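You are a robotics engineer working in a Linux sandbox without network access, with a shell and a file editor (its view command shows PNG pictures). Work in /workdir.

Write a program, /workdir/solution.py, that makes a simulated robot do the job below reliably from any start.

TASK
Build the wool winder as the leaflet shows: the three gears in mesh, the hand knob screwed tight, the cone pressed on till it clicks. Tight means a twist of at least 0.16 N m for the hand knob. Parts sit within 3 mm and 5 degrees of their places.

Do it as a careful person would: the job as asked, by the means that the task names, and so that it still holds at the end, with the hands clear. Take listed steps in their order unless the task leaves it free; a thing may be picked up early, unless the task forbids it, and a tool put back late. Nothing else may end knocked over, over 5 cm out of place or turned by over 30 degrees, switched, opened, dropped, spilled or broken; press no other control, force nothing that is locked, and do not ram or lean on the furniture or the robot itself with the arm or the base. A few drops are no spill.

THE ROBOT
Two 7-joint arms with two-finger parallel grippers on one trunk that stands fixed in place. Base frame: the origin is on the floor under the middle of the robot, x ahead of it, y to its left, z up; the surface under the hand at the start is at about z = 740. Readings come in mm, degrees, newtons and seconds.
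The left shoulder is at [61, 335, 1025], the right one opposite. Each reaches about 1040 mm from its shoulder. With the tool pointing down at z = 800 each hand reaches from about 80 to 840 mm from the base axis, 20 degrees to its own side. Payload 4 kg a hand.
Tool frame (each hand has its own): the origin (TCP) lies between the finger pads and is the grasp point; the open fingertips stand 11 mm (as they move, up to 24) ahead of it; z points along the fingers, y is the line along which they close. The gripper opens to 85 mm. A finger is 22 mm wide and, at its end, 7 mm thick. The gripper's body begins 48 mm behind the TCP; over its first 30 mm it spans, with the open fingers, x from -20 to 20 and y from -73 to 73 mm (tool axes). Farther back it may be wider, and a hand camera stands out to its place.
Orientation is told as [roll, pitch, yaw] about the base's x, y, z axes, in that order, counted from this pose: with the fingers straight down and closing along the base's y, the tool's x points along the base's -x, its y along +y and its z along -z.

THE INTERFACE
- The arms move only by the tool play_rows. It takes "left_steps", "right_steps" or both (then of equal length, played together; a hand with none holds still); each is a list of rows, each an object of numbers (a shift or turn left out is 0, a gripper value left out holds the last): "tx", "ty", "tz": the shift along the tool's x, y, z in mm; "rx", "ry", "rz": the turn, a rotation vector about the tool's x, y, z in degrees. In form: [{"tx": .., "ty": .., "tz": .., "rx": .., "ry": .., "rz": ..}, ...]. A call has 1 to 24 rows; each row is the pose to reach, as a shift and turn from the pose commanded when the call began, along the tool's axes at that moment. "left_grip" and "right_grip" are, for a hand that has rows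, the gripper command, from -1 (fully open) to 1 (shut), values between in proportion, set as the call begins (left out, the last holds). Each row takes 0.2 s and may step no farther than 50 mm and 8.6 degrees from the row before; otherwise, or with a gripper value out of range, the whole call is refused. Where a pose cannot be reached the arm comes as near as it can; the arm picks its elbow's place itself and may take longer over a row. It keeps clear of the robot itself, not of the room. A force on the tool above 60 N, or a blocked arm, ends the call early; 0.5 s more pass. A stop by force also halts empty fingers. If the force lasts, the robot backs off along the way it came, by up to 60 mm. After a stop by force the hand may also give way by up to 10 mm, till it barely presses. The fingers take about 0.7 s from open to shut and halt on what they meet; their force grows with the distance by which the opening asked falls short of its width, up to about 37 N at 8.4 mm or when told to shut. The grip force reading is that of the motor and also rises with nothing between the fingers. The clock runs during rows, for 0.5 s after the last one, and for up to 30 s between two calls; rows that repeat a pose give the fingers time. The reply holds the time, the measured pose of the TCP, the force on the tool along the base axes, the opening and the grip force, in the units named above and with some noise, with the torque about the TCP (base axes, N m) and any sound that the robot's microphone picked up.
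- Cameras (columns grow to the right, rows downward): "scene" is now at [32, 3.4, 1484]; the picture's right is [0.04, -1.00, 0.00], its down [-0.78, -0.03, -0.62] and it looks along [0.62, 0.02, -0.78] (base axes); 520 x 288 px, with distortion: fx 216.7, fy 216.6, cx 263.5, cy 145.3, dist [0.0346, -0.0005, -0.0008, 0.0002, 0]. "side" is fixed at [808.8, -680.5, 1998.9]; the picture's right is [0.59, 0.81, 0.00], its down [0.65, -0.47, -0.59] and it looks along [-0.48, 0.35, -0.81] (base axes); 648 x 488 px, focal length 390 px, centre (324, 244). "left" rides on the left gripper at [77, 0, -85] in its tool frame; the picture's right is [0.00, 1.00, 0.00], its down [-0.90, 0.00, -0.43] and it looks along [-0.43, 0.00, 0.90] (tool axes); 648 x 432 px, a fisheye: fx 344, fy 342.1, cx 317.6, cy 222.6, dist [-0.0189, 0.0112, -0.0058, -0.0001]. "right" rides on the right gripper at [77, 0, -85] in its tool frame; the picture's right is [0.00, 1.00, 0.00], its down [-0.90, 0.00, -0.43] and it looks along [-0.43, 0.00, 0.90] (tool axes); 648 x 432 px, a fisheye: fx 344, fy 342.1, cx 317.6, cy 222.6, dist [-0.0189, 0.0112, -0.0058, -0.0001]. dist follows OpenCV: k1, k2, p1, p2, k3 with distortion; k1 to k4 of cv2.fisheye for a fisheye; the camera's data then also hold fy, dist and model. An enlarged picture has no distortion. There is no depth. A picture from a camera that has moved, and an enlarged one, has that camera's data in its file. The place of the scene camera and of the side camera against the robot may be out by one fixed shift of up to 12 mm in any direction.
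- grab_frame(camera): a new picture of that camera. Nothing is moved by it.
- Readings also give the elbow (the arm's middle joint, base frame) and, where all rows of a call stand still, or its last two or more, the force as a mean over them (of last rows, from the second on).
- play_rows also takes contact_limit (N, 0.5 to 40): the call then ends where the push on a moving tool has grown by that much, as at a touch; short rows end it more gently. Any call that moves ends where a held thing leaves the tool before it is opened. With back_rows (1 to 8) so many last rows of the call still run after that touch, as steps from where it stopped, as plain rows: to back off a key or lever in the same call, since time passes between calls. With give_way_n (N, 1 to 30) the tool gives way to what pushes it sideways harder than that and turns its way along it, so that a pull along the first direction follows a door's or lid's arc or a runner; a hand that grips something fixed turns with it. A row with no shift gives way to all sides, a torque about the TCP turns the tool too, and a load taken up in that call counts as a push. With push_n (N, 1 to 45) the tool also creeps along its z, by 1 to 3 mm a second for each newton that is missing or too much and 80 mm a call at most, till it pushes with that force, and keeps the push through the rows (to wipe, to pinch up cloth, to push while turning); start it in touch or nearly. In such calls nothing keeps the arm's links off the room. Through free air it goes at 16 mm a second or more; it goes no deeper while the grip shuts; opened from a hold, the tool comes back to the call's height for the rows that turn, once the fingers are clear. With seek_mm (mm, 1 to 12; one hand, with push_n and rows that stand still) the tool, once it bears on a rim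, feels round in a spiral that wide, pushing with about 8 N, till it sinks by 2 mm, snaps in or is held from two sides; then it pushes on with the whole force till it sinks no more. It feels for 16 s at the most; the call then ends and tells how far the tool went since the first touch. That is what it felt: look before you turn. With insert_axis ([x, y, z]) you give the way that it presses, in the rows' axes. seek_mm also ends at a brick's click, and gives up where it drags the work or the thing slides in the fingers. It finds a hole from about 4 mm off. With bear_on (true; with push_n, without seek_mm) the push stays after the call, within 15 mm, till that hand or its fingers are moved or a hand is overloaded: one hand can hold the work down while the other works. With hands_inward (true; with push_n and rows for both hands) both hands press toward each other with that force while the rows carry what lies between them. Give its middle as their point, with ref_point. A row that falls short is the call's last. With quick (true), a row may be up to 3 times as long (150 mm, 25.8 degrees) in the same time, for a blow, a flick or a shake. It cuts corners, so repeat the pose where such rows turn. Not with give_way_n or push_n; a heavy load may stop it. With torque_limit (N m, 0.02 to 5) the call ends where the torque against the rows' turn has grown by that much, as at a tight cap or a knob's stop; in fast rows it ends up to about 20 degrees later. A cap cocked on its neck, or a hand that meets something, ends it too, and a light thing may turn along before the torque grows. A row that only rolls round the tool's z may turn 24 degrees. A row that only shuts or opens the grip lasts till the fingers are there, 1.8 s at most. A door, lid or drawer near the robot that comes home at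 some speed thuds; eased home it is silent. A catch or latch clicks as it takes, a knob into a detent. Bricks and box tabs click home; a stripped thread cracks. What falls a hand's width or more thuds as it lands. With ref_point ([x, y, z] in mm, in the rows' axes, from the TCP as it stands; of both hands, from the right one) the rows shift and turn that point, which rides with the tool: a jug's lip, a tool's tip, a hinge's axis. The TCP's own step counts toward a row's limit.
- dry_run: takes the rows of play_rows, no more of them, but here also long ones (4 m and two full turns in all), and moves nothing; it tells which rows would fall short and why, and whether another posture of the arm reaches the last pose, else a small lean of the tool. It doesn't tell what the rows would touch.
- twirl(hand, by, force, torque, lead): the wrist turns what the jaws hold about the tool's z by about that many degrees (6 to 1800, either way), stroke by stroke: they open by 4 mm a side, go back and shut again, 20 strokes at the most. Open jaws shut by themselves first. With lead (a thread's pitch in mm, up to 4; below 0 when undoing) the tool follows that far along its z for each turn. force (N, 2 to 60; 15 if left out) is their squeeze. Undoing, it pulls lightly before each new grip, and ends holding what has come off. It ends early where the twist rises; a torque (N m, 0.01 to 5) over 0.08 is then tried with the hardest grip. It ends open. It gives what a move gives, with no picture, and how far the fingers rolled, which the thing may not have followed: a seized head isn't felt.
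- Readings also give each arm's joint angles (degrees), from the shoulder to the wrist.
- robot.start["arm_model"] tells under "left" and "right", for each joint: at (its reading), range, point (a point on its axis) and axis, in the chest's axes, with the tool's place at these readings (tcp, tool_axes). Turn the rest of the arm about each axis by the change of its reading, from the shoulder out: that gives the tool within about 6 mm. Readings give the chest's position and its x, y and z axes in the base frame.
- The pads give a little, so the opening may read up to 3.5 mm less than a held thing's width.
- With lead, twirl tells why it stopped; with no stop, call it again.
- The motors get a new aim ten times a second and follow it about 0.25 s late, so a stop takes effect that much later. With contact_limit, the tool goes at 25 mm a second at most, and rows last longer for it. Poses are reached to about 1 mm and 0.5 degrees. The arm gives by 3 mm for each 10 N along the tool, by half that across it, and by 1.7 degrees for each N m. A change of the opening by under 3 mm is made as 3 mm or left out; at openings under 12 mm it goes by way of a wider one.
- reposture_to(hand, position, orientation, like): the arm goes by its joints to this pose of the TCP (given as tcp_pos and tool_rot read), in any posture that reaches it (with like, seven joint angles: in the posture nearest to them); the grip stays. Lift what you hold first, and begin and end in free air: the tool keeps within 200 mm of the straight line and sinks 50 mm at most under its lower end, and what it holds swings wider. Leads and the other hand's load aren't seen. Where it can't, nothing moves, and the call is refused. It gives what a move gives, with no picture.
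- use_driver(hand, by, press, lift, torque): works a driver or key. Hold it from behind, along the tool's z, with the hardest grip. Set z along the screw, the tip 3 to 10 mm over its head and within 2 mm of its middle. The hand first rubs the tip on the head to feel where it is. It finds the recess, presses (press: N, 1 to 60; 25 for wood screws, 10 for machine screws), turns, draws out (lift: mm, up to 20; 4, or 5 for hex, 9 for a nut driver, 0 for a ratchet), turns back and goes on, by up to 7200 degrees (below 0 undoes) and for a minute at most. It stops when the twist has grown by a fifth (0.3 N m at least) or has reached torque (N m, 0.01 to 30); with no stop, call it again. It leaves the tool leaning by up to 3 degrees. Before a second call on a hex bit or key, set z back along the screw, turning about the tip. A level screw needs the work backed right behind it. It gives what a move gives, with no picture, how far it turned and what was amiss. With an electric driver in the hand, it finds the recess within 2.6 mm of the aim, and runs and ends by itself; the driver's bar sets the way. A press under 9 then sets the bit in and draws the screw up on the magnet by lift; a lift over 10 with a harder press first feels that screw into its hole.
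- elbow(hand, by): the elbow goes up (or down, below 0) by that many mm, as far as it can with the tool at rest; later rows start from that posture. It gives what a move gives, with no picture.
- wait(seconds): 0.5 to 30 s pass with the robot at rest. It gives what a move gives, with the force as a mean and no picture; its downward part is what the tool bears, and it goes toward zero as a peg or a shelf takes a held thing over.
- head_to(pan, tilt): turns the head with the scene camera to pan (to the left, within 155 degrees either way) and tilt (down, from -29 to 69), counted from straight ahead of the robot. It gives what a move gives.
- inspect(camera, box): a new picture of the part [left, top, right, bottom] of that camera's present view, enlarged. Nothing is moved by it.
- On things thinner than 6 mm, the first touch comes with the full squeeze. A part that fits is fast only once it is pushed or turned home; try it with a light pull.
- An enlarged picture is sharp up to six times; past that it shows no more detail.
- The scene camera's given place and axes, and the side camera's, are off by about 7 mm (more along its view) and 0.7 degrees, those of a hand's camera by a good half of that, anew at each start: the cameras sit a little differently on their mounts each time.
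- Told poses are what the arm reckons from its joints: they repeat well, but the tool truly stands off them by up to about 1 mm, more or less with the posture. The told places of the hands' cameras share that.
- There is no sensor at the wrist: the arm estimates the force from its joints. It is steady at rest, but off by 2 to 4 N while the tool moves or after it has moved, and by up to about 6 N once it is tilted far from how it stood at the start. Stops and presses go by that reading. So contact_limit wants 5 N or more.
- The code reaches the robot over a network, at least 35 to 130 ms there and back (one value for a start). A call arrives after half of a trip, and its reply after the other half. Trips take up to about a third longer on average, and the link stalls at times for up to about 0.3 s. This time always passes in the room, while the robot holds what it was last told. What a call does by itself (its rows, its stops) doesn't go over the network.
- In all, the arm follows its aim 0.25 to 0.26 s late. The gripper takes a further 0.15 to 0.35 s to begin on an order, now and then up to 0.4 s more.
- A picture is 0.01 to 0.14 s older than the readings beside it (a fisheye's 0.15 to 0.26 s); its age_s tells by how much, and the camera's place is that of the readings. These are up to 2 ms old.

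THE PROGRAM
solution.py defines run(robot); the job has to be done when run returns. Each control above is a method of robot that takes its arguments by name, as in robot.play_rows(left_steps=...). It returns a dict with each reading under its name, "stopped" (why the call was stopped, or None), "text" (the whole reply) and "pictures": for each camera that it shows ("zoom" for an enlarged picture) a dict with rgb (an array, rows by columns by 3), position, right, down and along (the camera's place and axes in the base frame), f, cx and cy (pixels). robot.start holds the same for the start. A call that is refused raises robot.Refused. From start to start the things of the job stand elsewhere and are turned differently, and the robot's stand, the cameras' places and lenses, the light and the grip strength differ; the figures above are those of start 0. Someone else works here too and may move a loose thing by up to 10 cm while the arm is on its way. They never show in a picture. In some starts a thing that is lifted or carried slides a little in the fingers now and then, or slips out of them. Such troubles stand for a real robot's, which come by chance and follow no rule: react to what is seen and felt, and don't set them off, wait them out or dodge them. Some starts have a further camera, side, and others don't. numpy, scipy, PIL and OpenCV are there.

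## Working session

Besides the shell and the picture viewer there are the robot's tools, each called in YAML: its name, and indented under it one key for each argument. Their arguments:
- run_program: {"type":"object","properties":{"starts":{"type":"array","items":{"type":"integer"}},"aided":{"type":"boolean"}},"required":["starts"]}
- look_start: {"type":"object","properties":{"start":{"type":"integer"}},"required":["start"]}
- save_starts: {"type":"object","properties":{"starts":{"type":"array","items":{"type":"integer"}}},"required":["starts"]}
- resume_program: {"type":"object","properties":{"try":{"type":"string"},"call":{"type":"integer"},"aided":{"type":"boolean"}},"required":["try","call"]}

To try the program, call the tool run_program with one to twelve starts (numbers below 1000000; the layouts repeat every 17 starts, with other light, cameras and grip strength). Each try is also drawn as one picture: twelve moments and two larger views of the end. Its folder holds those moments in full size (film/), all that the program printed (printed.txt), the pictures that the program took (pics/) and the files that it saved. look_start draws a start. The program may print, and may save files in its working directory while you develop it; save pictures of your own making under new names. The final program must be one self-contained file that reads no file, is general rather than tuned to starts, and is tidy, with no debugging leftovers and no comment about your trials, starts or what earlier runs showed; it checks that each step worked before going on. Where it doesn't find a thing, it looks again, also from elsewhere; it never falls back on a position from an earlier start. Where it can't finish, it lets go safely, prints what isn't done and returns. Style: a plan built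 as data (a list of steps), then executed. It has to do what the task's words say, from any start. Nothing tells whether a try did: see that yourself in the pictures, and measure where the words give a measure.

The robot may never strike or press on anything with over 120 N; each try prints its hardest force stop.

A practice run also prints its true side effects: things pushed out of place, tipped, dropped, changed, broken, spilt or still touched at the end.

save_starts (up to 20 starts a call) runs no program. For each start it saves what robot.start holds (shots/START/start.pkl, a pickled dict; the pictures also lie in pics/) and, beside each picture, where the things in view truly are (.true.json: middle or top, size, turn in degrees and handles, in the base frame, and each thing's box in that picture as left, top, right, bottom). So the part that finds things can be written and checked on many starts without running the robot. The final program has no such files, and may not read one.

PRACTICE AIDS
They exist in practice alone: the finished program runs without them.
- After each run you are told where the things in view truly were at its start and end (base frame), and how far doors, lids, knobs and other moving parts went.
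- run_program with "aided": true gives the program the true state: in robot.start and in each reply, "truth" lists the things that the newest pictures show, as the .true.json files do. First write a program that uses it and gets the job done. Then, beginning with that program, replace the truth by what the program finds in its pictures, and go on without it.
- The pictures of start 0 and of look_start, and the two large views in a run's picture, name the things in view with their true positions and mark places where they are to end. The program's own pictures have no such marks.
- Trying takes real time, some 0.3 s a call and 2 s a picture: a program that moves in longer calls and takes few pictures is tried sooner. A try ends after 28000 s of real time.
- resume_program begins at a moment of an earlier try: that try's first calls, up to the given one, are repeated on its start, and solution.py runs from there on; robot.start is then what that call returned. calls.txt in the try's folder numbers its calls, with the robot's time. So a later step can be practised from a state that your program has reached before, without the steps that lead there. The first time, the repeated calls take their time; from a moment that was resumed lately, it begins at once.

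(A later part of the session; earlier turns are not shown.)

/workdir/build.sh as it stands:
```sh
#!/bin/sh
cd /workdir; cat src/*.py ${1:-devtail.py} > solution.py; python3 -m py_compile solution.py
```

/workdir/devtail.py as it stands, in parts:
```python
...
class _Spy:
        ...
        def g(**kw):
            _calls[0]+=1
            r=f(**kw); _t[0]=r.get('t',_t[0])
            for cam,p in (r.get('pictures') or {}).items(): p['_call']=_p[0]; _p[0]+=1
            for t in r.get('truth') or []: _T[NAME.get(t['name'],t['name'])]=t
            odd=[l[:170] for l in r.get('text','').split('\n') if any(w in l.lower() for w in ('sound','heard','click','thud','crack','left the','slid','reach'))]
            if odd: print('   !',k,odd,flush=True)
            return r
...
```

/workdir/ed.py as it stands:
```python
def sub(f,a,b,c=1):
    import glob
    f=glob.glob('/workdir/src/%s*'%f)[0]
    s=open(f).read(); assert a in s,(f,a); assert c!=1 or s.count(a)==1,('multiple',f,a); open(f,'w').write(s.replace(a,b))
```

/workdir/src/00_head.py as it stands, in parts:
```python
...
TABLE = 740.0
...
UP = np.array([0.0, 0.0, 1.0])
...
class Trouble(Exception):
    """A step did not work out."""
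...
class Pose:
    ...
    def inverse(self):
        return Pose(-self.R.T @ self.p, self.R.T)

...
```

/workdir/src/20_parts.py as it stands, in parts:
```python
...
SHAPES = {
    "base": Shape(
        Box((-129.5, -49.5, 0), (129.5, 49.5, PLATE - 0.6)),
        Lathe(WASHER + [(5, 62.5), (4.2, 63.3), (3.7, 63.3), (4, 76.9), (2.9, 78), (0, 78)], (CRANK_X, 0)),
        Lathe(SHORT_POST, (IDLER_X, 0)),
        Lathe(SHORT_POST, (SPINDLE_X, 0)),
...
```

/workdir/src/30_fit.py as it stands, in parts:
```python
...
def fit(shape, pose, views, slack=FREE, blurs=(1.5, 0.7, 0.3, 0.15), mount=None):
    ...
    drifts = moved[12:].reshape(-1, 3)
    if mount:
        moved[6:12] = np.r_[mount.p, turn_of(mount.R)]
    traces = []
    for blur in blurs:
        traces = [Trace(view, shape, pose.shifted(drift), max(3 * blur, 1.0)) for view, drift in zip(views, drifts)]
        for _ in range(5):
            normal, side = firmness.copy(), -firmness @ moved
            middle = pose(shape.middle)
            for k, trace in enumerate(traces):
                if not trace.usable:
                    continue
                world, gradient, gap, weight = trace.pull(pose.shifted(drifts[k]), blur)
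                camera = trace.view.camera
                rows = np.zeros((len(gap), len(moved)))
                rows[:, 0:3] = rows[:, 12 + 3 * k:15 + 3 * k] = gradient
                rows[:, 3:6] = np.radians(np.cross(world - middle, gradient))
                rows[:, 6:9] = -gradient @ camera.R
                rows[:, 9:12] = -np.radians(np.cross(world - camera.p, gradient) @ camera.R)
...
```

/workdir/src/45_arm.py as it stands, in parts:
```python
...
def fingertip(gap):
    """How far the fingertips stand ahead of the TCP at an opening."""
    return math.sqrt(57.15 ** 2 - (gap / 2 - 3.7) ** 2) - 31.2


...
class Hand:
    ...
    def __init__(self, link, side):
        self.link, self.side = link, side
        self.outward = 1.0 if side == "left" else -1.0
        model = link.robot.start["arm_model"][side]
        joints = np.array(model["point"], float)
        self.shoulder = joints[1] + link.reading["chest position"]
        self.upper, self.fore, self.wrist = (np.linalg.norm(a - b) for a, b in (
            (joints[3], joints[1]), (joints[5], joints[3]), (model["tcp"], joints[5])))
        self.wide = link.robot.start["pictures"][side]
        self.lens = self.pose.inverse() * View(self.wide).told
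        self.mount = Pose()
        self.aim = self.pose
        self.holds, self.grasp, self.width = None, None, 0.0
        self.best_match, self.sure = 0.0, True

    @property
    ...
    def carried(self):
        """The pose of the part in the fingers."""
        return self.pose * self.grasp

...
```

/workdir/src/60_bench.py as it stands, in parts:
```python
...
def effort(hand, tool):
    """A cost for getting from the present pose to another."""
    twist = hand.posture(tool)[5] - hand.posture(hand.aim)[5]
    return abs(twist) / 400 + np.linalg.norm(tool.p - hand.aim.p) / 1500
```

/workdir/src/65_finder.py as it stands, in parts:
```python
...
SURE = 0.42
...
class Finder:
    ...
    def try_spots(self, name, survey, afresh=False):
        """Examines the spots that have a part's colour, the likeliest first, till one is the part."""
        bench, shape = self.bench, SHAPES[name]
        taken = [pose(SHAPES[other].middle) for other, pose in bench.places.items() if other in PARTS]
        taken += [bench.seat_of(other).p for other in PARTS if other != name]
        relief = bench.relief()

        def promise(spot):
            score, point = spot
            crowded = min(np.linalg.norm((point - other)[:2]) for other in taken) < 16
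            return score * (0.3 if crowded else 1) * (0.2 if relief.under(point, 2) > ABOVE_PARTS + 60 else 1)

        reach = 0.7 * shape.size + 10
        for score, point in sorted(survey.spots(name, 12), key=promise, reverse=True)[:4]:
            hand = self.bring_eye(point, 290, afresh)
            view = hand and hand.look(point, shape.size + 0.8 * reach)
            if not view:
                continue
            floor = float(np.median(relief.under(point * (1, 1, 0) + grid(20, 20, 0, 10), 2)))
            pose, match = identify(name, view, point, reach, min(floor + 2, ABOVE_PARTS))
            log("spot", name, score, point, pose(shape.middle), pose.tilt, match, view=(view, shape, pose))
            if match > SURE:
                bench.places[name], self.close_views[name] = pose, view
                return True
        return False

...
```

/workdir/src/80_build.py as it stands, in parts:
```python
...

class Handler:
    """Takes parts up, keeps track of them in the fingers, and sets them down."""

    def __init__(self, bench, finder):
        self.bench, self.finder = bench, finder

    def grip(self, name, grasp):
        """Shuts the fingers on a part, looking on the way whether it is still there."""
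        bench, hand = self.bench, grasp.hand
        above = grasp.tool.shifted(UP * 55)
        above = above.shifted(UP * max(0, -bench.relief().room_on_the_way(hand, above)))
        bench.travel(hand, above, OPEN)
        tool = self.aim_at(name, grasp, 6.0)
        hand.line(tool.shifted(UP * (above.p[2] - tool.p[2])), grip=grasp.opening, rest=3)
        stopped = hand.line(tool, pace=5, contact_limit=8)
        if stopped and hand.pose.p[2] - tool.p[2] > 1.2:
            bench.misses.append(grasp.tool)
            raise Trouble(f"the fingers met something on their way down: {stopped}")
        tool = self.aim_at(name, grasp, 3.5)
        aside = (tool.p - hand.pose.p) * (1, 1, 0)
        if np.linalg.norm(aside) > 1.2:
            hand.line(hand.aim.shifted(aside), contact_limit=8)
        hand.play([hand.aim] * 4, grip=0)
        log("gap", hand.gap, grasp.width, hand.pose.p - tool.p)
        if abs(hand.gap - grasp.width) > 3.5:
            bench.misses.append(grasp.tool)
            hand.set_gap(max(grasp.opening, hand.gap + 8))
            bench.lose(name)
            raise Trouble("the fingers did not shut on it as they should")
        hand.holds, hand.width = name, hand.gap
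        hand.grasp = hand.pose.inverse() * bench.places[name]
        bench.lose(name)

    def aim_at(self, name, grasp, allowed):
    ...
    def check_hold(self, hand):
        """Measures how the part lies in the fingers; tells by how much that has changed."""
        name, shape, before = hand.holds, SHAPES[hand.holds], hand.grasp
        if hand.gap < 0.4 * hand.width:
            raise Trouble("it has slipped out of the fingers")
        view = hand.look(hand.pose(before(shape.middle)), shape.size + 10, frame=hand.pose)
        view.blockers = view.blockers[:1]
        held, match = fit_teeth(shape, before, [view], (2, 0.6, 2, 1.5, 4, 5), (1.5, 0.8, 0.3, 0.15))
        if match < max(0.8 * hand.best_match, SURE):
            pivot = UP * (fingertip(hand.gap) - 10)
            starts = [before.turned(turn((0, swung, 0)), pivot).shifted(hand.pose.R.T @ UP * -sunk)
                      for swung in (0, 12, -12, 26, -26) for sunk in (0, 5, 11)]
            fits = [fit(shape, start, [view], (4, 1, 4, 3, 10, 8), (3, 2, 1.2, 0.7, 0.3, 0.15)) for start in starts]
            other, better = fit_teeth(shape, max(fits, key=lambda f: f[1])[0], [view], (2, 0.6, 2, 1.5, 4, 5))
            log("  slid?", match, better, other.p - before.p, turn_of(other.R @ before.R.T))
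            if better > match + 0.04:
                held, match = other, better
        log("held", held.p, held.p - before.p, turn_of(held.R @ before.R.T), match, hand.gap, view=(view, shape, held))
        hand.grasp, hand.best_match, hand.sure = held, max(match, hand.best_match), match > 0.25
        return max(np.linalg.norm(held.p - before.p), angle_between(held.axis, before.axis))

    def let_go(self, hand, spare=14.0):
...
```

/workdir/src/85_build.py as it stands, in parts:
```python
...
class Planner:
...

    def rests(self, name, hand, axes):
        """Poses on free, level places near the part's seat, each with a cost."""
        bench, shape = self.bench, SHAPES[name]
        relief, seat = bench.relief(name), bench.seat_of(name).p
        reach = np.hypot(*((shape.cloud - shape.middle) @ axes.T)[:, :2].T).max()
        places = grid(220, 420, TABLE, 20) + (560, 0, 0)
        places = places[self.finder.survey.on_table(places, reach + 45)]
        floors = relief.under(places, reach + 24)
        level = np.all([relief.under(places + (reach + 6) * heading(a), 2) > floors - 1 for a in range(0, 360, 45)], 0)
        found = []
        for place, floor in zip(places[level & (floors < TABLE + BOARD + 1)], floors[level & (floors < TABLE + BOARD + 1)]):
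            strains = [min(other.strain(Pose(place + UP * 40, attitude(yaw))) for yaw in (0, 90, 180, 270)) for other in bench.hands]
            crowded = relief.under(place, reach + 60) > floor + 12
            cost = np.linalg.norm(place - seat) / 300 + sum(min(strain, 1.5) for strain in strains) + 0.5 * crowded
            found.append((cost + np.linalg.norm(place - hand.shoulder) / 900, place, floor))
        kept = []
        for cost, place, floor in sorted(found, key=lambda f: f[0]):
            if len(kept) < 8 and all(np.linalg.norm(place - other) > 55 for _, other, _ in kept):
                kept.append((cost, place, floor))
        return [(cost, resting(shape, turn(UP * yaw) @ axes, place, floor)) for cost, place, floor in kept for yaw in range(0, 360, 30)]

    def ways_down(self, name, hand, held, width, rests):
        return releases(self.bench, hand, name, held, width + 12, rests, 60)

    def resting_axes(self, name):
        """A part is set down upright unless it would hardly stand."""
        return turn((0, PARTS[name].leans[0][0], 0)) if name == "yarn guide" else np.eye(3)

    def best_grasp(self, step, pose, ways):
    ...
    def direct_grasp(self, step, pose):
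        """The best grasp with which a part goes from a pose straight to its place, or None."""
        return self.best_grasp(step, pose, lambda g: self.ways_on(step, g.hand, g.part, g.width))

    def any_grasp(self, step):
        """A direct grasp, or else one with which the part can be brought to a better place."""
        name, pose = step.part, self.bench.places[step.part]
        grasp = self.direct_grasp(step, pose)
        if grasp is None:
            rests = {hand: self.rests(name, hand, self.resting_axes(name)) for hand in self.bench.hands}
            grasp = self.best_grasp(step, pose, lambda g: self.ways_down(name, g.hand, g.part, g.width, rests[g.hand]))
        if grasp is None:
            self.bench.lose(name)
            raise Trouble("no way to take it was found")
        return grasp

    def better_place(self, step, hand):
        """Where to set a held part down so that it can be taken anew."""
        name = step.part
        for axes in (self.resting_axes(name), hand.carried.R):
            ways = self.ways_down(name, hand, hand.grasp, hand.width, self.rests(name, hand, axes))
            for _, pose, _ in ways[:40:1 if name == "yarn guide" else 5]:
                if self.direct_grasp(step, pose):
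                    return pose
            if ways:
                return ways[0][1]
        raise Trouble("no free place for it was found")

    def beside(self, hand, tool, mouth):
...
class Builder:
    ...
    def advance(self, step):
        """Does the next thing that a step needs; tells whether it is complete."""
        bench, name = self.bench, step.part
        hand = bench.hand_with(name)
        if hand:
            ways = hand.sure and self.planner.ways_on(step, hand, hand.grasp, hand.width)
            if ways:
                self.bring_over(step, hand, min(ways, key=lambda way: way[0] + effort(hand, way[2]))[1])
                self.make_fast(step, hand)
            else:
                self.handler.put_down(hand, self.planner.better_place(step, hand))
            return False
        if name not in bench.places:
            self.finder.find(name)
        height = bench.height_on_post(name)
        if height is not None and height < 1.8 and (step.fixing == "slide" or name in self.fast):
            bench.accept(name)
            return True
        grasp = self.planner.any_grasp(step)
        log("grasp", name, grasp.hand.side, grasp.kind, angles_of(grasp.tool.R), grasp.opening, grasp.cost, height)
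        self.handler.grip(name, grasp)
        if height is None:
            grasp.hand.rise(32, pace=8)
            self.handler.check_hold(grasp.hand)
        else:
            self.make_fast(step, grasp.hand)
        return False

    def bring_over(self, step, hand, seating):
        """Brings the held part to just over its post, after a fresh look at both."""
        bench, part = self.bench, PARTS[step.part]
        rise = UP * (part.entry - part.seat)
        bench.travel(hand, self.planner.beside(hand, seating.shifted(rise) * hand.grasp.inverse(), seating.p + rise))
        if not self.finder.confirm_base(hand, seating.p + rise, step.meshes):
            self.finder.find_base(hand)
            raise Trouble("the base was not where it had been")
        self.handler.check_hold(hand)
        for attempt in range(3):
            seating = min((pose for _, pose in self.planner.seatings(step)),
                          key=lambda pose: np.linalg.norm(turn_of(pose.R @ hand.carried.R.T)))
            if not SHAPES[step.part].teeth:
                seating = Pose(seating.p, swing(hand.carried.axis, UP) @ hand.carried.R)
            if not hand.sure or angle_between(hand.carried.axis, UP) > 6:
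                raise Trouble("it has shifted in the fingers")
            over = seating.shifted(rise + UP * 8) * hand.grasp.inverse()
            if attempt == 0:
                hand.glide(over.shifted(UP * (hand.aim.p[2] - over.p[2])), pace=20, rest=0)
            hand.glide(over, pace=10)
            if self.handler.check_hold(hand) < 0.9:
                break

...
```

```bash
cd /workdir; python3 - <<'EOF'
from ed import sub
sub('65','''            if match > SURE:
''','''            middle = pose(shape.middle)
            if match > SURE and np.linalg.norm((middle - point)[:2]) < reach + 25 and middle[2] > TABLE - 4:
''')
sub('85','''            cost = np.linalg.norm(place - seat) / 300 + sum(min(strain, 1.5) for strain in strains) + 0.5 * crowded
            found.append((cost + np.linalg.norm(place - hand.shoulder) / 900, place, floor))
''','''            detour = np.linalg.norm((place - origin)[:2]) / 200 + np.linalg.norm(place - seat) / 600
            found.append((detour + min(strains) + 0.5 * crowded + 2 * (shared and max(strains) > 0.8), place, floor))
''')
sub('85','''    def rests(self, name, hand, axes):
        """Poses on free, level places near the part's seat, each with a cost."""''','''    def rests(self, name, origin, axes, shared):
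        """Poses on free, level places near a point, each with a cost; shared places are in reach of both hands."""''')
sub('85','''            rests = {hand: self.rests(name, hand, self.resting_axes(name)) for hand in self.bench.hands}
            grasp = self.best_grasp(step, pose, lambda g: self.ways_down(name, g.hand, g.part, g.width, rests[g.hand]))''','''            rests = self.rests(name, pose.p, self.resting_axes(name), shared=True)
            grasp = self.best_grasp(step, pose, lambda g: self.ways_down(name, g.hand, g.part, g.width, rests))''')
sub('85','''        for axes in (self.resting_axes(name), hand.carried.R):
            ways = self.ways_down(name, hand, hand.grasp, hand.width, self.rests(name, hand, axes))
            for _, pose, _ in ways[:40:1 if name == "yarn guide" else 5]:
                if self.direct_grasp(step, pose):
                    return pose
            if ways:
                return ways[0][1]
        raise Trouble("no free place for it was found")
''','''        upright, spare = self.resting_axes(name), None
        for axes, shared in ((upright, False), (upright, True), (hand.carried.R, False)):
            rests = self.rests(name, hand.carried.p, axes, shared)
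            ways = sorted(self.ways_down(name, hand, hand.grasp, hand.width, rests), key=lambda way: way[0] + 2 * effort(hand, way[2]))
            tried = []
            for _, pose, _ in ways:
                if len(tried) < 10 and all(np.linalg.norm(pose(UP * 30) - other) > 14 for other in tried):
                    tried.append(pose(UP * 30))
                    if self.direct_grasp(step, pose):
                        return pose
            spare = spare or ways and ways[0][1]
        if not spare:
            raise Trouble("no free place for it was found")
        return spare
''')
sub('85','''            ways = hand.sure and self.planner''','''            ways = hand.sure and not hand.loose and self.planner''')
sub('85','''        self.handler.check_hold(hand)
        for attempt''','''        self.handler.check_hold(hand)
        for attempt''')
sub('45','''        self.best_match, self.sure = 0.0, True
''','''        self.best_match, self.sure, self.loose = 0.0, True, False
''')
sub('80','''        hand.grasp, hand.best_match, hand.sure = held, max(match, hand.best_match), match > 0.25
''','''        hand.grasp, hand.best_match, hand.sure = held, max(match, hand.best_match), match > 0.25
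        hand.loose = depth_in_fingers(hand) < min(8.0, hand.first_depth - 3)
''')
sub('80','''        hand.grasp = hand.pose.inverse() * bench.places[name]
''','''        hand.grasp = hand.pose.inverse() * bench.places[name]
        hand.first_depth = depth_in_fingers(hand)
''')
sub('80','''class Handler:''','''def depth_in_fingers(hand):
    """How far behind the fingertips the held part still bears on the pads."""
    x, y, z = hand.grasp(SHAPES[hand.holds].cloud).T
    between = (np.abs(x) < 11) & (z < fingertip(hand.gap))
    bearing_on = between & (np.abs(y - y[between].mean() if between.any() else y) > hand.gap / 2 - 2.5)
    return float(np.max(fingertip(hand.gap) - z[bearing_on], initial=0.0))


class Handler:''')
sub('80','''match, hand.gap, view=''','''match, hand.gap, hand.first_depth, view=''')
EOF
./build.sh
```

```text
(no output)
```

run_program:
  starts: [0,2]
  aided: true

```text
start 0: the program ran to its end; ended at 1116 s after 519 calls; force stops 0; side effects: none; picture: runs/015_start0/film.png
truly, at the start (base frame, mm): winder base middle [567.0, -51.0, 779.0], turned 41.0 degrees; large crank gear middle [701.0, 245.0, 769.0], turned 144.0 degrees; idler gear middle [555.0, 306.0, 759.0], turned 108.0 degrees; spindle gear middle [586.0, 195.0, 778.0], turned 18.0 degrees; thrust ring middle [655.0, -406.0, 757.0], turned -84.0 degrees; platter middle [650.0, -288.0, 758.0], turned 22.0 degrees; yarn guide middle [725.0, -404.0, 790.0], turned -84.0 degrees; hand knob middle [475.0, -365.0, 748.0], turned 139.0 degrees; winding cone middle [510.0, -284.0, 760.0], turned 85.0 degrees; winder parts board middle [649.0, -351.0, 752.0], turned -84.0 degrees; gear board middle [640.0, 205.0, 744.0], turned -90.0 degrees
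truly, at the end (base frame, mm): winder base middle [568.0, -51.0, 779.0], turned 41.0 degrees; large crank gear middle [517.0, -96.0, 777.0], turned 41.0 degrees; idler gear middle [573.0, -46.0, 768.0], turned 55.0 degrees; spindle gear middle [600.0, -23.0, 786.0], turned 36.0 degrees; thrust ring middle [517.0, -95.0, 800.0], turned -41.0 degrees; platter middle [600.0, -23.0, 795.0], turned 42.0 degrees; yarn guide middle [725.0, -404.0, 790.0], turned -84.0 degrees; hand knob middle [517.0, -96.0, 812.0], turned 165.0 degrees; winding cone middle [600.0, -23.0, 850.0], turned 122.0 degrees
49] [-6.6 -5.6 45. ] 31.2 
#327 c475 t1037 eased -0.51 [-3.4 -3.7 32.7] 
#328 c479 t1042 POST winding cone [0.11 0.1  0.06] 0.44 -89.68 0.6 0.31  |err [ 1. -1.  0.] tilt 0
#329 c479 t1042 grasp winding cone right ('top', 57, 0) [150.    -0.32   0.3 ] 53.88 0.24 0.06 
#330 c481 t1045 confirm winding cone [599.99 -24.06 804.99] 0.5 [-0.33 -0.26 -0.08] 0.0 0.66  |err [ 0. -1. -0.] tilt 0
#331 c484 t1050 confirm winding cone [600.1  -24.04 805.19] 0.5 [0.11 0.02 0.2 ] 0.0 0.54  |err [ 0. -1.  0.] tilt 0
#332 c485 t1052 gap 30.8 29.88 [-0.28  0.33 -0.42] 
#333 c486 t1054 lower 0.19 [-1.  -2.   6.6] 30.8 None 
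#334 c487 t1056 push 10 0.19 [600.4  -23.94 805.19] [-1.9 -2.3  9.3] 30.8 
#335 c488 t1058 push 15 0.19 [600.6  -23.84 805.19] [-3.  -3.2 14.9] 30.8 
#336 c489 t1060 push 20 0.19 [600.85 -24.14 805.19] [-4.2 -3.6 19.9] 30.8 
#337 c490 t1062 push 25 0.19 [601.14 -24.13 805.19] [-4.6 -3.4 24.9] 30.8 
#338 c491 t1064 push 30 0.19 [602.95 -23.21 805.19] [-5.  -4.2 30.2] 30.8 
#339 c492 t1067 push 35 0.19 [603.46 -22.93 805.19] [-5.9 -5.1 34.6] 30.8 
#340 c493 t1069 push 45 -0.3 [604.84 -21.68 804.7 ] [-7.3 -5.7 43.9] 30.8 
#341 c494 t1070 eased -0.21 [-5.1 -4.3 33.3] 
#342 c498 t1076 POST winding cone [0.22 0.1  0.18] 0.46 -89.63 0.59 0.33  |err [ 1. -1.  0.] tilt 0
#343 c498 t1076 grasp winding cone right ('top', 57, 0) [150.    -0.32   0.33] 53.88 0.24 0.18 
#344 c500 t1078 confirm winding cone [599.81 -24.08 804.99] 0.45 [-0.47 -0.03 -0.18] 0.0 0.67  |err [ 0. -1. -0.] tilt 0
#345 c503 t1083 confirm winding cone [600.14 -24.04 805.19] 0.45 [0.33 0.04 0.2 ] 0.0 0.54  |err [ 0. -1.  0.] tilt 0
#346 c504 t1086 gap 30.8 29.88 [-0.56 -0.13  0.18] 
#347 c505 t1087 lower 0.09 [-0.1 -1.4  7. ] 30.8 None 
#348 c506 t1089 push 10 0.09 [600.27 -23.96 805.09] [-0.9 -2.1 10. ] 30.8 
#349 c507 t1091 push 15 0.09 [600.47 -23.86 805.09] [-2.2 -2.8 15.3] 30.8 
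#350 c508 t1094 push 20 0.09 [600.69 -23.88 805.09] [-2.7 -3.1 19.9] 30.8 
#351 c509 t1096 push 25 -0.11 [601.29 -23.48 804.89] [-3.8 -4.3 24.6] 30.8 
#352 c510 t1098 push 30 -0.41 [603.2  -22.86 804.59] [-4.9 -4.  30.6] 30.8 
#353 c511 t1100 push 35 -0.4 [604.19 -22.26 804.6 ] [-5.6 -3.6 34.5] 30.8 
#354 c512 t1102 push 45 -0.69 [605.47 -21.05 804.31] [-7.2 -4.  45.2] 30.8 
#355 c513 t1104 eased -0.69 [-4.  -2.1 32.9] 
#356 c517 t1110 POST winding cone [0.2  0.07 0.13] 0.48 -89.59 0.58 0.33  |err [ 1. -1.  0.] tilt 0
Stopped, gave up on the winding cone. Not done: winding cone, yarn guide
CPU 32 s, calls 519, t 1116

start 2: the program ran to its end; ended at 1146 s after 525 calls; force stops 0; side effects: none; picture: runs/015_start2/film.png
truly, at the start (base frame, mm): winder base middle [580.0, 30.0, 779.0], turned 29.0 degrees; large crank gear middle [664.0, 338.0, 769.0], turned -78.0 degrees; idler gear middle [563.0, 331.0, 760.0], turned -10.0 degrees; spindle gear middle [605.0, 214.0, 778.0], turned 152.0 degrees; thrust ring middle [640.0, -280.0, 757.0], turned -90.0 degrees; platter middle [696.0, -163.0, 758.0], turned -132.0 degrees; yarn guide middle [697.0, -377.0, 750.0], turned -51.0 degrees; hand knob middle [485.0, -253.0, 748.0], turned 148.0 degrees; winding cone middle [554.0, -195.0, 764.0], turned 42.0 degrees; gear board middle [629.0, 310.0, 744.0], turned -78.0 degrees; winder parts board middle [640.0, -225.0, 752.0], turned -90.0 degrees; wool winder leaflet middle [888.0, 69.0, 873.0], turned -87.0 degrees
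truly, at the end (base frame, mm): winder base middle [580.0, 29.0, 779.0], turned 29.0 degrees; large crank gear middle [520.0, -3.0, 777.0], turned 28.0 degrees; idler gear middle [586.0, 32.0, 768.0], turned -35.0 degrees; spindle gear middle [617.0, 50.0, 786.0], turned 137.0 degrees; thrust ring middle [520.0, -3.0, 800.0], turned -53.0 degrees; platter middle [618.0, 51.0, 795.0], turned -119.0 degrees; yarn guide middle [697.0, -377.0, 750.0], turned -51.0 degrees; hand knob middle [521.0, -3.0, 812.0], turned 162.0 degrees; winding cone middle [617.0, 50.0, 850.0], turned -41.0 degrees
4  48.62 804.69] [-10.    5.7  45. ] 30.4 
#328 c481 t1064 eased -0.31 [-6.9  3.9 33. ] 
#329 c485 t1070 POST winding cone [-0.11 -0.57  0.38] 0.26 75.84 0.59 0.33  |err [1. 1. 0.] tilt 0
#330 c485 t1070 grasp winding cone left ('top', 57, 0) [60.   -0.2  -0.17] 53.88 0.27 0.38 
#331 c487 t1073 confirm winding cone [618.02  50.93 805.25] 0.28 [-0.23  0.08 -0.13] 0.0 0.63  |err [1. 1. 0.] tilt 0
#332 c490 t1078 confirm winding cone [617.98  50.85 805.41] 0.27 [-0.04 -0.08  0.16] 0.0 0.58  |err [1. 1. 0.] tilt 0
#333 c491 t1080 gap 30.4 29.88 [0.12 0.19 0.46] 
#334 c492 t1082 lower 0.41 [-2.3  0.   6.1] 30.4 None 
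#335 c493 t1084 push 10 0.41 [618.16  50.62 805.41] [-3.6  0.7 10.4] 30.4 
#336 c494 t1086 push 15 0.31 [618.36  50.42 805.31] [-4.4  1.4 14.8] 30.4 
#337 c495 t1088 push 20 0.31 [618.55  50.37 805.31] [-4.8  2.1 20.2] 30.4 
#338 c496 t1090 push 25 0.21 [618.91  50.07 805.21] [-5.6  2.2 23.8] 30.4 
#339 c497 t1093 push 30 0.31 [619.73  50.   805.31] [-6.4  2.5 30.4] 30.4 
#340 c498 t1095 push 35 0.12 [620.18  49.11 805.12] [-7.1  3.  35.3] 30.4 
#341 c499 t1097 push 45 -0.17 [621.93  48.53 804.83] [-9.1  4.  44.3] 30.4 
#342 c500 t1099 eased -0.18 [-6.7  2.1 33.1] 
#343 c504 t1104 POST winding cone [-0.03 -0.61  0.4 ] 0.31 75.95 0.59 0.3  |err [0. 1. 0.] tilt 0
#344 c504 t1104 grasp winding cone left ('top', 57, 0) [60.   -0.22 -0.22] 53.88 0.27 0.4 
#345 c506 t1107 confirm winding cone [618.01  50.94 805.44] 0.26 [-0.24  0.13  0.04] 0.0 0.62  |err [-0.  1.  0.] tilt 0
#346 c509 t1112 confirm winding cone [618.08  50.62 805.55] 0.26 [ 0.07 -0.32  0.11] 0.0 0.58  |err [-0.  1.  1.] tilt 0
#347 c510 t1114 gap 30.4 29.88 [0.82 0.29 0.22] 
#348 c511 t1116 lower 0.55 [-4.3  0.6  5.5] 30.4 None 
#349 c512 t1118 push 10 0.55 [618.36  50.49 805.55] [-5.3  1.2  9.4] 30.4 
#350 c513 t1120 push 15 0.35 [618.3   50.39 805.35] [-6.8  2.3 16. ] 30.4 
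#351 c514 t1122 push 20 0.35 [618.28  50.37 805.35] [-6.8  2.8 20.4] 30.4 
#352 c515 t1124 push 25 0.35 [618.45  50.25 805.35] [-7.4  3.1 24.7] 30.4 
#353 c516 t1126 push 30 0.15 [619.7   49.5  805.15] [-8.9  3.5 30.4] 30.4 
#354 c517 t1129 push 35 0.05 [620.24  49.01 805.05] [-8.9  4.1 34. ] 30.4 
#355 c518 t1131 push 45 -0.05 [621.47  48.7  804.95] [-12.1   5.5  45.6] 30.4 
#356 c519 t1133 eased 0.05 [-8.2  3.1 32. ] 
#357 c523 t1139 POST winding cone [-0.07 -0.59  0.35] 0.27 75.91 0.58 0.3  |err [1. 1. 0.] tilt 0
Stopped, gave up on the winding cone. Not done: winding cone, yarn guide
CPU 33 s, calls 525, t 1146
```

```bash
cd /workdir; grep -v "  cand" runs/015_start0/printed.txt | cut -c1-210 | sed -n 1,135p
```

```text
#1 c15 t28 outline leaflet 1.3 [920.  -8. 740.] [921.59 -22.08 740.  ] -88.89 0.46 
#2 c15 t28 outline base 0.91 [568. -48. 740.] [569.01 -50.31 740.  ] 41.26 0.24 
#3 c25 t52 calibrate right [567.05 -52.77 740.  ] 40.76 0.42 [-0.26 -1.92  2.43] [-0.35  0.2   0.08] 
#4 c36 t80 calibrate left [567.87 -52.3  740.  ] 41.32 0.44 [-1.17 -5.72  7.42] [ 0.28 -0.15 -0.  ] 
#5 c36 t80 outline gear board 0.79 [640. 204. 740.] [643.32 204.11 740.  ] 89.93 0.45 
#6 c36 t80 outline parts board 0.79 [ 644. -352.  740.] [ 649.79 -354.35  740.  ] -84.89 0.39 
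#9 c38 t87 spot crank gear 0.32 [688. 260. 760.] [702.26 244.07 769.64] 0.29 0.72  |err [ 1. -1.  1.] tilt 0
#14 c39 t87 spot idler gear 0.41 [556. 304. 762.] [556.32 304.9  759.63] 18.78 0.76  |err [ 1. -1.  1.] tilt 19
#19 c43 t99 spot spindle gear 0.44 [ 652. -404.  760.] [ 656.92 -394.55  792.16] 173.54 0.11  |err [  71. -590.   14.] tilt 0
#24 c47 t110 spot spindle gear 0.37 [592. 200. 760.] [587.24 194.28 778.68] 0.24 0.79  |err [ 1. -1.  1.] tilt 0
#29 c51 t120 spot thrust ring 0.45 [ 652. -404.  758.] [ 654.77 -407.85  756.63] 0.98 0.68  |err [-0. -2. -0.] tilt 0
#34 c53 t124 spot hand knob 0.47 [ 472. -360.  758.] [ 474.86 -366.51  747.26] 0.47 0.65  |err [-0. -2. -1.] tilt 0
#37 c55 t127 spot platter 0.3 [ 636. -280.  755.] [ 650.59 -289.82  757.26] 0.54 0.61  |err [ 1. -2. -1.] tilt 0
#42 c56 t127 spot winding cone 0.49 [ 492. -264.  764.] [ 510.67 -283.98  760.61] 85.2 0.57  |err [1. 0. 1.] tilt 87
#47 c58 t132 spot yarn guide 0.39 [ 736. -408.  822.] [ 724.23 -406.69  793.97] 0.32 0.61  |err [-1. -3.  4.] tilt 0
#48 c58 t132 grasp crank gear left ('top', 19, 0) [135.     0.12   0.26] 48.0 0.73 None 
#49 c62 t143 confirm crank gear [702.09 244.02 748.  ] 0.04 [-0.13  0.06 -0.64] 0.25 0.83  |err [ 1. -1.  0.] tilt 0
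#50 c65 t148 confirm crank gear [702.23 243.95 748.01] 0.03 [ 0.13 -0.07  0.01] 0.1 0.8  |err [ 1. -1.  0.] tilt 0
#51 c66 t150 gap 23.5 24.0 [-0.03 -0.03  0.25] 
#52 c68 t152 held [ 0.15 -0.18 44.65] [ 0.25 -0.12  0.06] [ 0.03 -0.08 -0.01] 0.8 23.5 22.8 
#53 c70 t157 base [567.19 -51.75 737.99] 41.32 [-0.68  0.55 -2.01] 0.64  |err [ 0. -1. -2.] tilt 0
#54 c71 t157 held [-1.66 -0.76 44.79] [-1.81 -0.58  0.14] [ 0.01 -0.13 -0.06] 0.78 23.5 22.8 
#55 c74 t160 held [-1.75 -0.88 44.69] [-0.09 -0.12 -0.1 ] [ 0.01 -0.01 -0.01] 0.8 23.5 22.8 
#56 c76 t168 lower 0.0 [-2.7  2.7  3.4] 23.5 None 
#57 c80 t174 POST crank gear [-0.31 -0.11  0.22] 0.27 0.29 0.8 0.5  |err [ 1. -0.  0.] tilt 0
crank gear: in place
#58 c80 t174 grasp idler gear left ('top', 14, 0) [90.   18.78 -0.01] 44.0 0.69 None 
#59 c83 t180 confirm idler gear [555.95 301.12 747.65] 18.6 [-0.37  0.25 -0.15] 0.0 0.8  |err [ 1. -1.  0.] tilt 19
#60 c86 t185 confirm idler gear [555.69 301.34 747.71] 18.38 [-0.26  0.21  0.06] 0.0 0.81  |err [ 1. -1.  1.] tilt 19
#61 c87 t187 gap 18.7 20.0 [ 0.34 -0.22  0.51] 
#62 c89 t189 held [-0.68 -0.48 40.27] [-0.22 -0.81  0.26] [ 0.01 -0.34 -1.  ] 0.69 18.7 10.67 
#63 c92 t194 base [567.69 -52.18 739.48] 41.22 [-0.12 -0.48 -0.52] 0.71  |err [ 1. -1. -1.] tilt 0
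#64 c92 t194 mate 0.03 0.93 
#65 c93 t194 held [-1.31 -0.79 39.9 ] [-0.63 -0.31 -0.37] [-0.   -0.15 -0.19] 0.72 18.7 10.67 
#66 c96 t197 held [-1.53 -0.92 39.7 ] [-0.22 -0.13 -0.2 ] [-0.02  0.04 -0.03] 0.72 18.7 10.67 
#67 c97 t201 lower 0.59 [-1.8  0.6  0.3] 18.7 stopped in row 16 (left hand): the force on the tool changed 
#68 c101 t206 POST idler gear [-0.25 -0.44  0.42] 0.32 12.56 0.74 0.67  |err [ 0. -0.  1.] tilt 0
idler gear: in place
#69 c101 t206 grasp spindle gear left ('top', 36, 0) [45.   -0.22 -0.08] 38.0 0.48 None 
#70 c103 t210 confirm spindle gear [586.93 194.59 747.99] 0.06 [-0.42  0.26 -0.19] -0.04 0.82  |err [ 1. -0.  0.] tilt 0
#71 c106 t215 confirm spindle gear [586.76 194.11 748.01] 0.04 [-0.17 -0.47  0.01] 0.21 0.83  |err [ 1. -1.  1.] tilt 0
#72 c107 t217 gap 13.6 14.0 [-0.02  0.46 -0.76] 
#73 c109 t219 held [ 0.41 -0.75 60.79] [-0.   -0.36 -0.3 ] [-0.42  0.03 -0.  ] 0.76 13.6 25.78 
#74 c111 t223 base [568.09 -52.1  739.56] 41.36 [ 0.15 -0.39 -0.44] 0.56  |err [ 1. -1. -0.] tilt 0
#75 c111 t223 mate -0.07 0.78 
#76 c112 t223 held [ 0.42 -0.85 61.18] [ 0.02 -0.1   0.39] [0.11 0.06 0.12] 0.74 13.6 25.78 
#77 c115 t225 held [ 0.68 -0.7  61.29] [0.25 0.15 0.11] [-0.05 -0.   -0.01] 0.72 13.6 25.78 
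#78 c116 t229 lower -0.29 [-2.   0.6  3.1] 13.6 None 
#79 c120 t236 POST spindle gear [ 0.03  0.16 -0.33] 0.14 0.57 0.76 0.41  |err [ 1. -0.  0.] tilt 0
spindle gear: in place
#80 c120 t236 grasp thrust ring right ('top', 0.3, 0) [-135.     -0.81    0.56] 50.0 0.69 None 
#81 c125 t249 confirm thrust ring [ 654.58 -406.44  755.  ] 0.0 [-0.19  1.46  0.87] -0.25 0.75  |err [-0. -0.  0.] tilt 0
#82 c128 t254 confirm thrust ring [ 654.64 -406.33  755.  ] 0.0 [0.06 0.11 0.  ] -0.37 0.76  |err [-0. -0.  0.] tilt 0
#83 c129 t256 gap 25.5 26.0 [ 0.56 -0.07  0.11] 
#84 c131 t258 held [-0.71  0.04 26.14] [-0.41  0.44  0.54] [-0.2  -0.57 -0.  ] 0.75 25.5 4.66 
#85 c133 t262 base [567.66 -52.81 740.03] 40.46 [-1.06  0.04  0.03] 0.53  |err [ 1. -2.  0.] tilt 0
#86 c134 t262 held [-1.16  0.1  26.41] [-0.46  0.07  0.27] [ 0.27 -0.12 -0.  ] 0.76 25.5 4.66 
#87 c137 t265 held [-0.74  0.29 26.08] [ 0.43  0.18 -0.33] [-0.17  0.25 -0.  ] 0.77 25.5 4.66 
#88 c138 t269 lower -0.29 [-0.5 -2.   1.9] 25.5 stopped in row 15 (right hand): the force on the tool change 
#89 c142 t274 POST thrust ring [ 0.28 -0.39 -0.52] 0.79 46.21 0.62 0.43  |err [ 0. -1. -0.] tilt 0
thrust ring: in place
#90 c142 t274 grasp hand knob right ('top', 5, 0) [-105.     -0.34    0.32] 51.79 0.71 None 
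#91 c144 t278 confirm hand knob [ 474.53 -365.46  740.  ] 0.0 [-0.36  1.1   0.74] -0.16 0.71  |err [-0. -0.  0.] tilt 0
#92 c147 t283 confirm hand knob [ 474.3  -365.28  740.  ] 0.01 [-0.23  0.18  0.  ] 0.12 0.76  |err [-1. -0.  0.] tilt 0
#93 c148 t285 gap 27.9 27.79 [ 0.51 -0.02 -0.24] 
#94 c150 t287 held [-0.05  0.16 29.89] [-0.1   0.65  0.09] [-0.32 -0.22  0.01] 0.75 27.9 11.26 
#95 c152 t291 base [567.61 -52.71 739.69] 40.58 [ 0.2  -0.06 -0.31] 0.5  |err [ 1. -2. -0.] tilt 0
#96 c153 t291 held [-0.36 -0.03 29.77] [-0.3  -0.19 -0.12] [-0.13 -0.11  0.  ] 0.74 27.9 11.26 
#97 c156 t294 held [-0.13 -0.38 29.67] [ 0.23 -0.35 -0.1 ] [0.14 0.03 0.  ] 0.77 27.9 11.26 
#98 c157 t296 lower 12.43 [-0.1 -1.8  0.2] 27.9 stopped in row 8 (right hand): the force on the tool changed 
#99 c158 t304 seek 7.13 [-0.9 -0.8  1. ] 27.9 
#100 c159 t306 lower 7.13 [-2.2 -1.4  6. ] 27.9 None 
#101 c160 t370 twirl  4.03 41.6 0]
right_elbow: [268.9, -143.9, 1338.8]
chest position: [-0.2, 0.1, 1024.9]
chest axes: [[1.0, 0.0, 0.0], [0.0, 1.0, 0.0], [0.0, 0.0, 1.0]]
head pan, tilt: [2.3, 51.6]
fingers rolled: 900.0
strokes: 6 
#102 c161 t432 twirl  2.54 41.6 .5]
right_elbow: [244.1, -83.0, 1310.9]
chest position: [-0.2, 0.1, 1024.9]
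chest axes: [[1.0, 0.0, 0.0], [0.0, 1.0, 0.0], [0.0, 0.0, 1.0]]
head pan, tilt: [2.3, 51.6]
fingers rolled: 810.0
strokes: 6 
#103 c162 t484 twirl the twist at the wrist rose to the torque asked for 1.23 41.1 , 0.1, 1024.9]
chest axes: [[1.0, 0.0, 0.0], [0.0, 1.0, 0.0], [0.0, 0.0, 1.0]]
head pan, tilt: [2.3, 51.6]
fingers rolled: 450.0
strokes: 5
stopped: the twist at the wrist rose to the torque asked for 
#104 c166 t488 POST hand knob [ 0.02 -0.33 -0.67] 0.44 -104.2 0.67 0.51  |err [ 1. -1. -1.] tilt 0
hand knob: in place
#105 c166 t488 grasp platter right ('top', 8, 0) [120.     0.53  -0.07] 56.0 0.47 None 
#106 c168 t493 confirm platter [ 650.2  -288.9   747.99] 0.05 [-0.45  1.    0.72] -0.27 0.67  |err [ 0. -1. -0.] tilt 0
#107 c171 t498 confirm platter [ 650.56 -288.81  747.98] 0.05 [ 0.36  0.1  -0.01] -0.53 0.74  |err [ 1. -1. -0.] tilt 0
#108 c172 t500 gap 31.7 32.0 [ 0.01  0.51 -0.29] 
#109 c174 t502 held [ 0.32 -0.39 32.9 ] [-0.16 -0.68  0.58] [-0.18 -0.16  0.  ] 0.75 31.7 12.34 
#110 c176 t506 base [567.46 -52.85 740.19] 41.02 [-0.37 -0.07  0.19] 0.52  |err [ 0. -2.  0.] tilt 0
#111 c177 t506 held [ 0.16 -0.02 32.98] [-0.15  0.37  0.07] [ 0.02  0.03 -0.  ] 0.71 31.7 12.34 
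#112 c180 t509 held [ 0.35 -0.16 32.93] [ 0.19 -0.14 -0.05] [-0.03  0.05 -0.  ] 0.7 31.7 12.34 
#113 c181 t514 lower -0.73 [-0.5 -0.6  2.2] 31.7 stopped in row 20 (right hand): the force on the tool change 
#114 c185 t518 POST platter [-0.11 -0.25 -0.36] 0.34 -15.54 0.65 0.59  |err [ 0. -1. -0.] tilt 0
platter: in place
#115 c185 t518 grasp winding cone right ('side', 45, 60, -1, 7) [134.47 -25.2   -0.  ] 56.49 1.23 None 
#116 c187 t523 confirm winding cone [ 479.48 -251.94  757.59] 86.96 [0.22 0.04 0.75] 0.0 0.58  |err [ 0. -1. -0.] tilt 87
#117 c190 t528 confirm winding cone [ 479.74 -252.51  757.58] 86.91 [ 0.25 -0.58 -0.01] 0.0 0.73  |err [ 1. -1.  0.] tilt 87
#118 c191 t530 gap 33.2 32.49 [-0.35  0.66  0.24] 
#119 c193 t532 held [-38.24  -1.22  39.73] [-0.08 -1.54 -0.28] [ 0.55 -0.33  0.96] 0.62 33.2 17.16 
#120 c195 t537 base [567.62 -51.57 739.73] 41.7 [-0.18  1.27 -0.27] 0.61  |err [ 1. -1. -0.] tilt 0
#121 c196 t537 held [-40.01  -1.15  39.95] [-1.77  0.07  0.22] [-0.01 -0.13 -0.02] 0.66 33.2 17.16 
#122 c199 t539 held [-39.91  -1.44  39.53] [ 0.1  -0.29 -0.42] [-0.01 -0.04 -0.01] 0.65 33.2 17.16 
#123 c200 t544 lower 1.27 [ 1.1 -2.9  3.1] 33.2 stopped in row 17 (right hand): the force on the tool change 
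#124 c201 t546 push 10 1.22 [600.52 -21.68 806.22] [-0.1 -3.4  9.2] 33.2 
#125 c202 t548 push 15 1.07 [601.05 -22.12 806.07] [-1.2 -3.6 13.9] 33.2 
#126 c203 t550 push 20 0.95 [601.26 -22.22 805.95] [-2.8 -4.2 20.3] 33.2 
#127 c204 t552 push 25 0.9 [601.42 -22.42 805.9 ] [-3.6 -4.4 24.8] 33.2 
#128 c205 t554 push 30 0.86 [601.53 -22.58 805.86] [-4.4 -4.7 29.5] 33.2 
   ! play_rows ['heard: snap']
#129 c206 t557 push 35 0.04 [601.4  -23.1  805.04] [-6.8 -5.3 35.8] 33.2 
#130 c207 t559 push 45 -0.02 [601.99 -23.19 804.98] [-8.9 -6.5 44.5] 33.2 
#131 c208 t560 eased -0.0 [-5.7 -5.1 32.9] 
#132 c213 t570 POST winding cone [-0.16  0.24 -0.14] 0.38 -90.26 0.8 0.43  |err [ 0. -1. -0.] tilt 0
#133 c213 t570 grasp winding cone right ('top', 57, 0) [135.    -0.36   0.12] 53.88 0.35 -0.14 
#134 c215 t573 confirm winding cone [600.04 -23.89 805.09] 0.41 [ 0.1  -0.19  0.23] 0.0 0.68  |err [ 0. -1.  0.] tilt 0
#135 c218 t578 confirm winding cone [600.18 -23.94 805.3 ] 0.44 [ 0.14 -0.05  0.21] 0.0 0.57  |err [ 1. -1.  0.] tilt 0
#136 c219 t580 gap 30.8 29.88 [ 0.29  0.37 -0.13] 
#137 c220 t582 lower 0.3 [-1.9 -1.3  6.4] 30.8 None 
#138 c221 t584 push 10 0.3 [600.38 -23.94 805.3 ] [-2.4 -1.7  9.1] 30.8 
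#139 c222 t586 push 15 0.2 [600.38 -23.94 805.2 ] [-2.3 -2.8 14.8] 30.8 
#140 c223 t588 push 20 0.2 [600.68 -23.84 805.2 ] [-4.  -3.8 19.3] 30.8 
#141 c224 t590 push 25 0.3 [600.88 -23.94 805.3 ] [-5.8 -4.8 24.8] 30.8 
#142 c225 t593 push 30 0.3 [600.98 -23.84 805.3 ] [-7.1 -5.5 30.2] 30.8 
#143 c226 t595 push 35 -0.0 [601.78 -23.44 805.  ] [-8.5 -5.4 35.4] 30.8 
```

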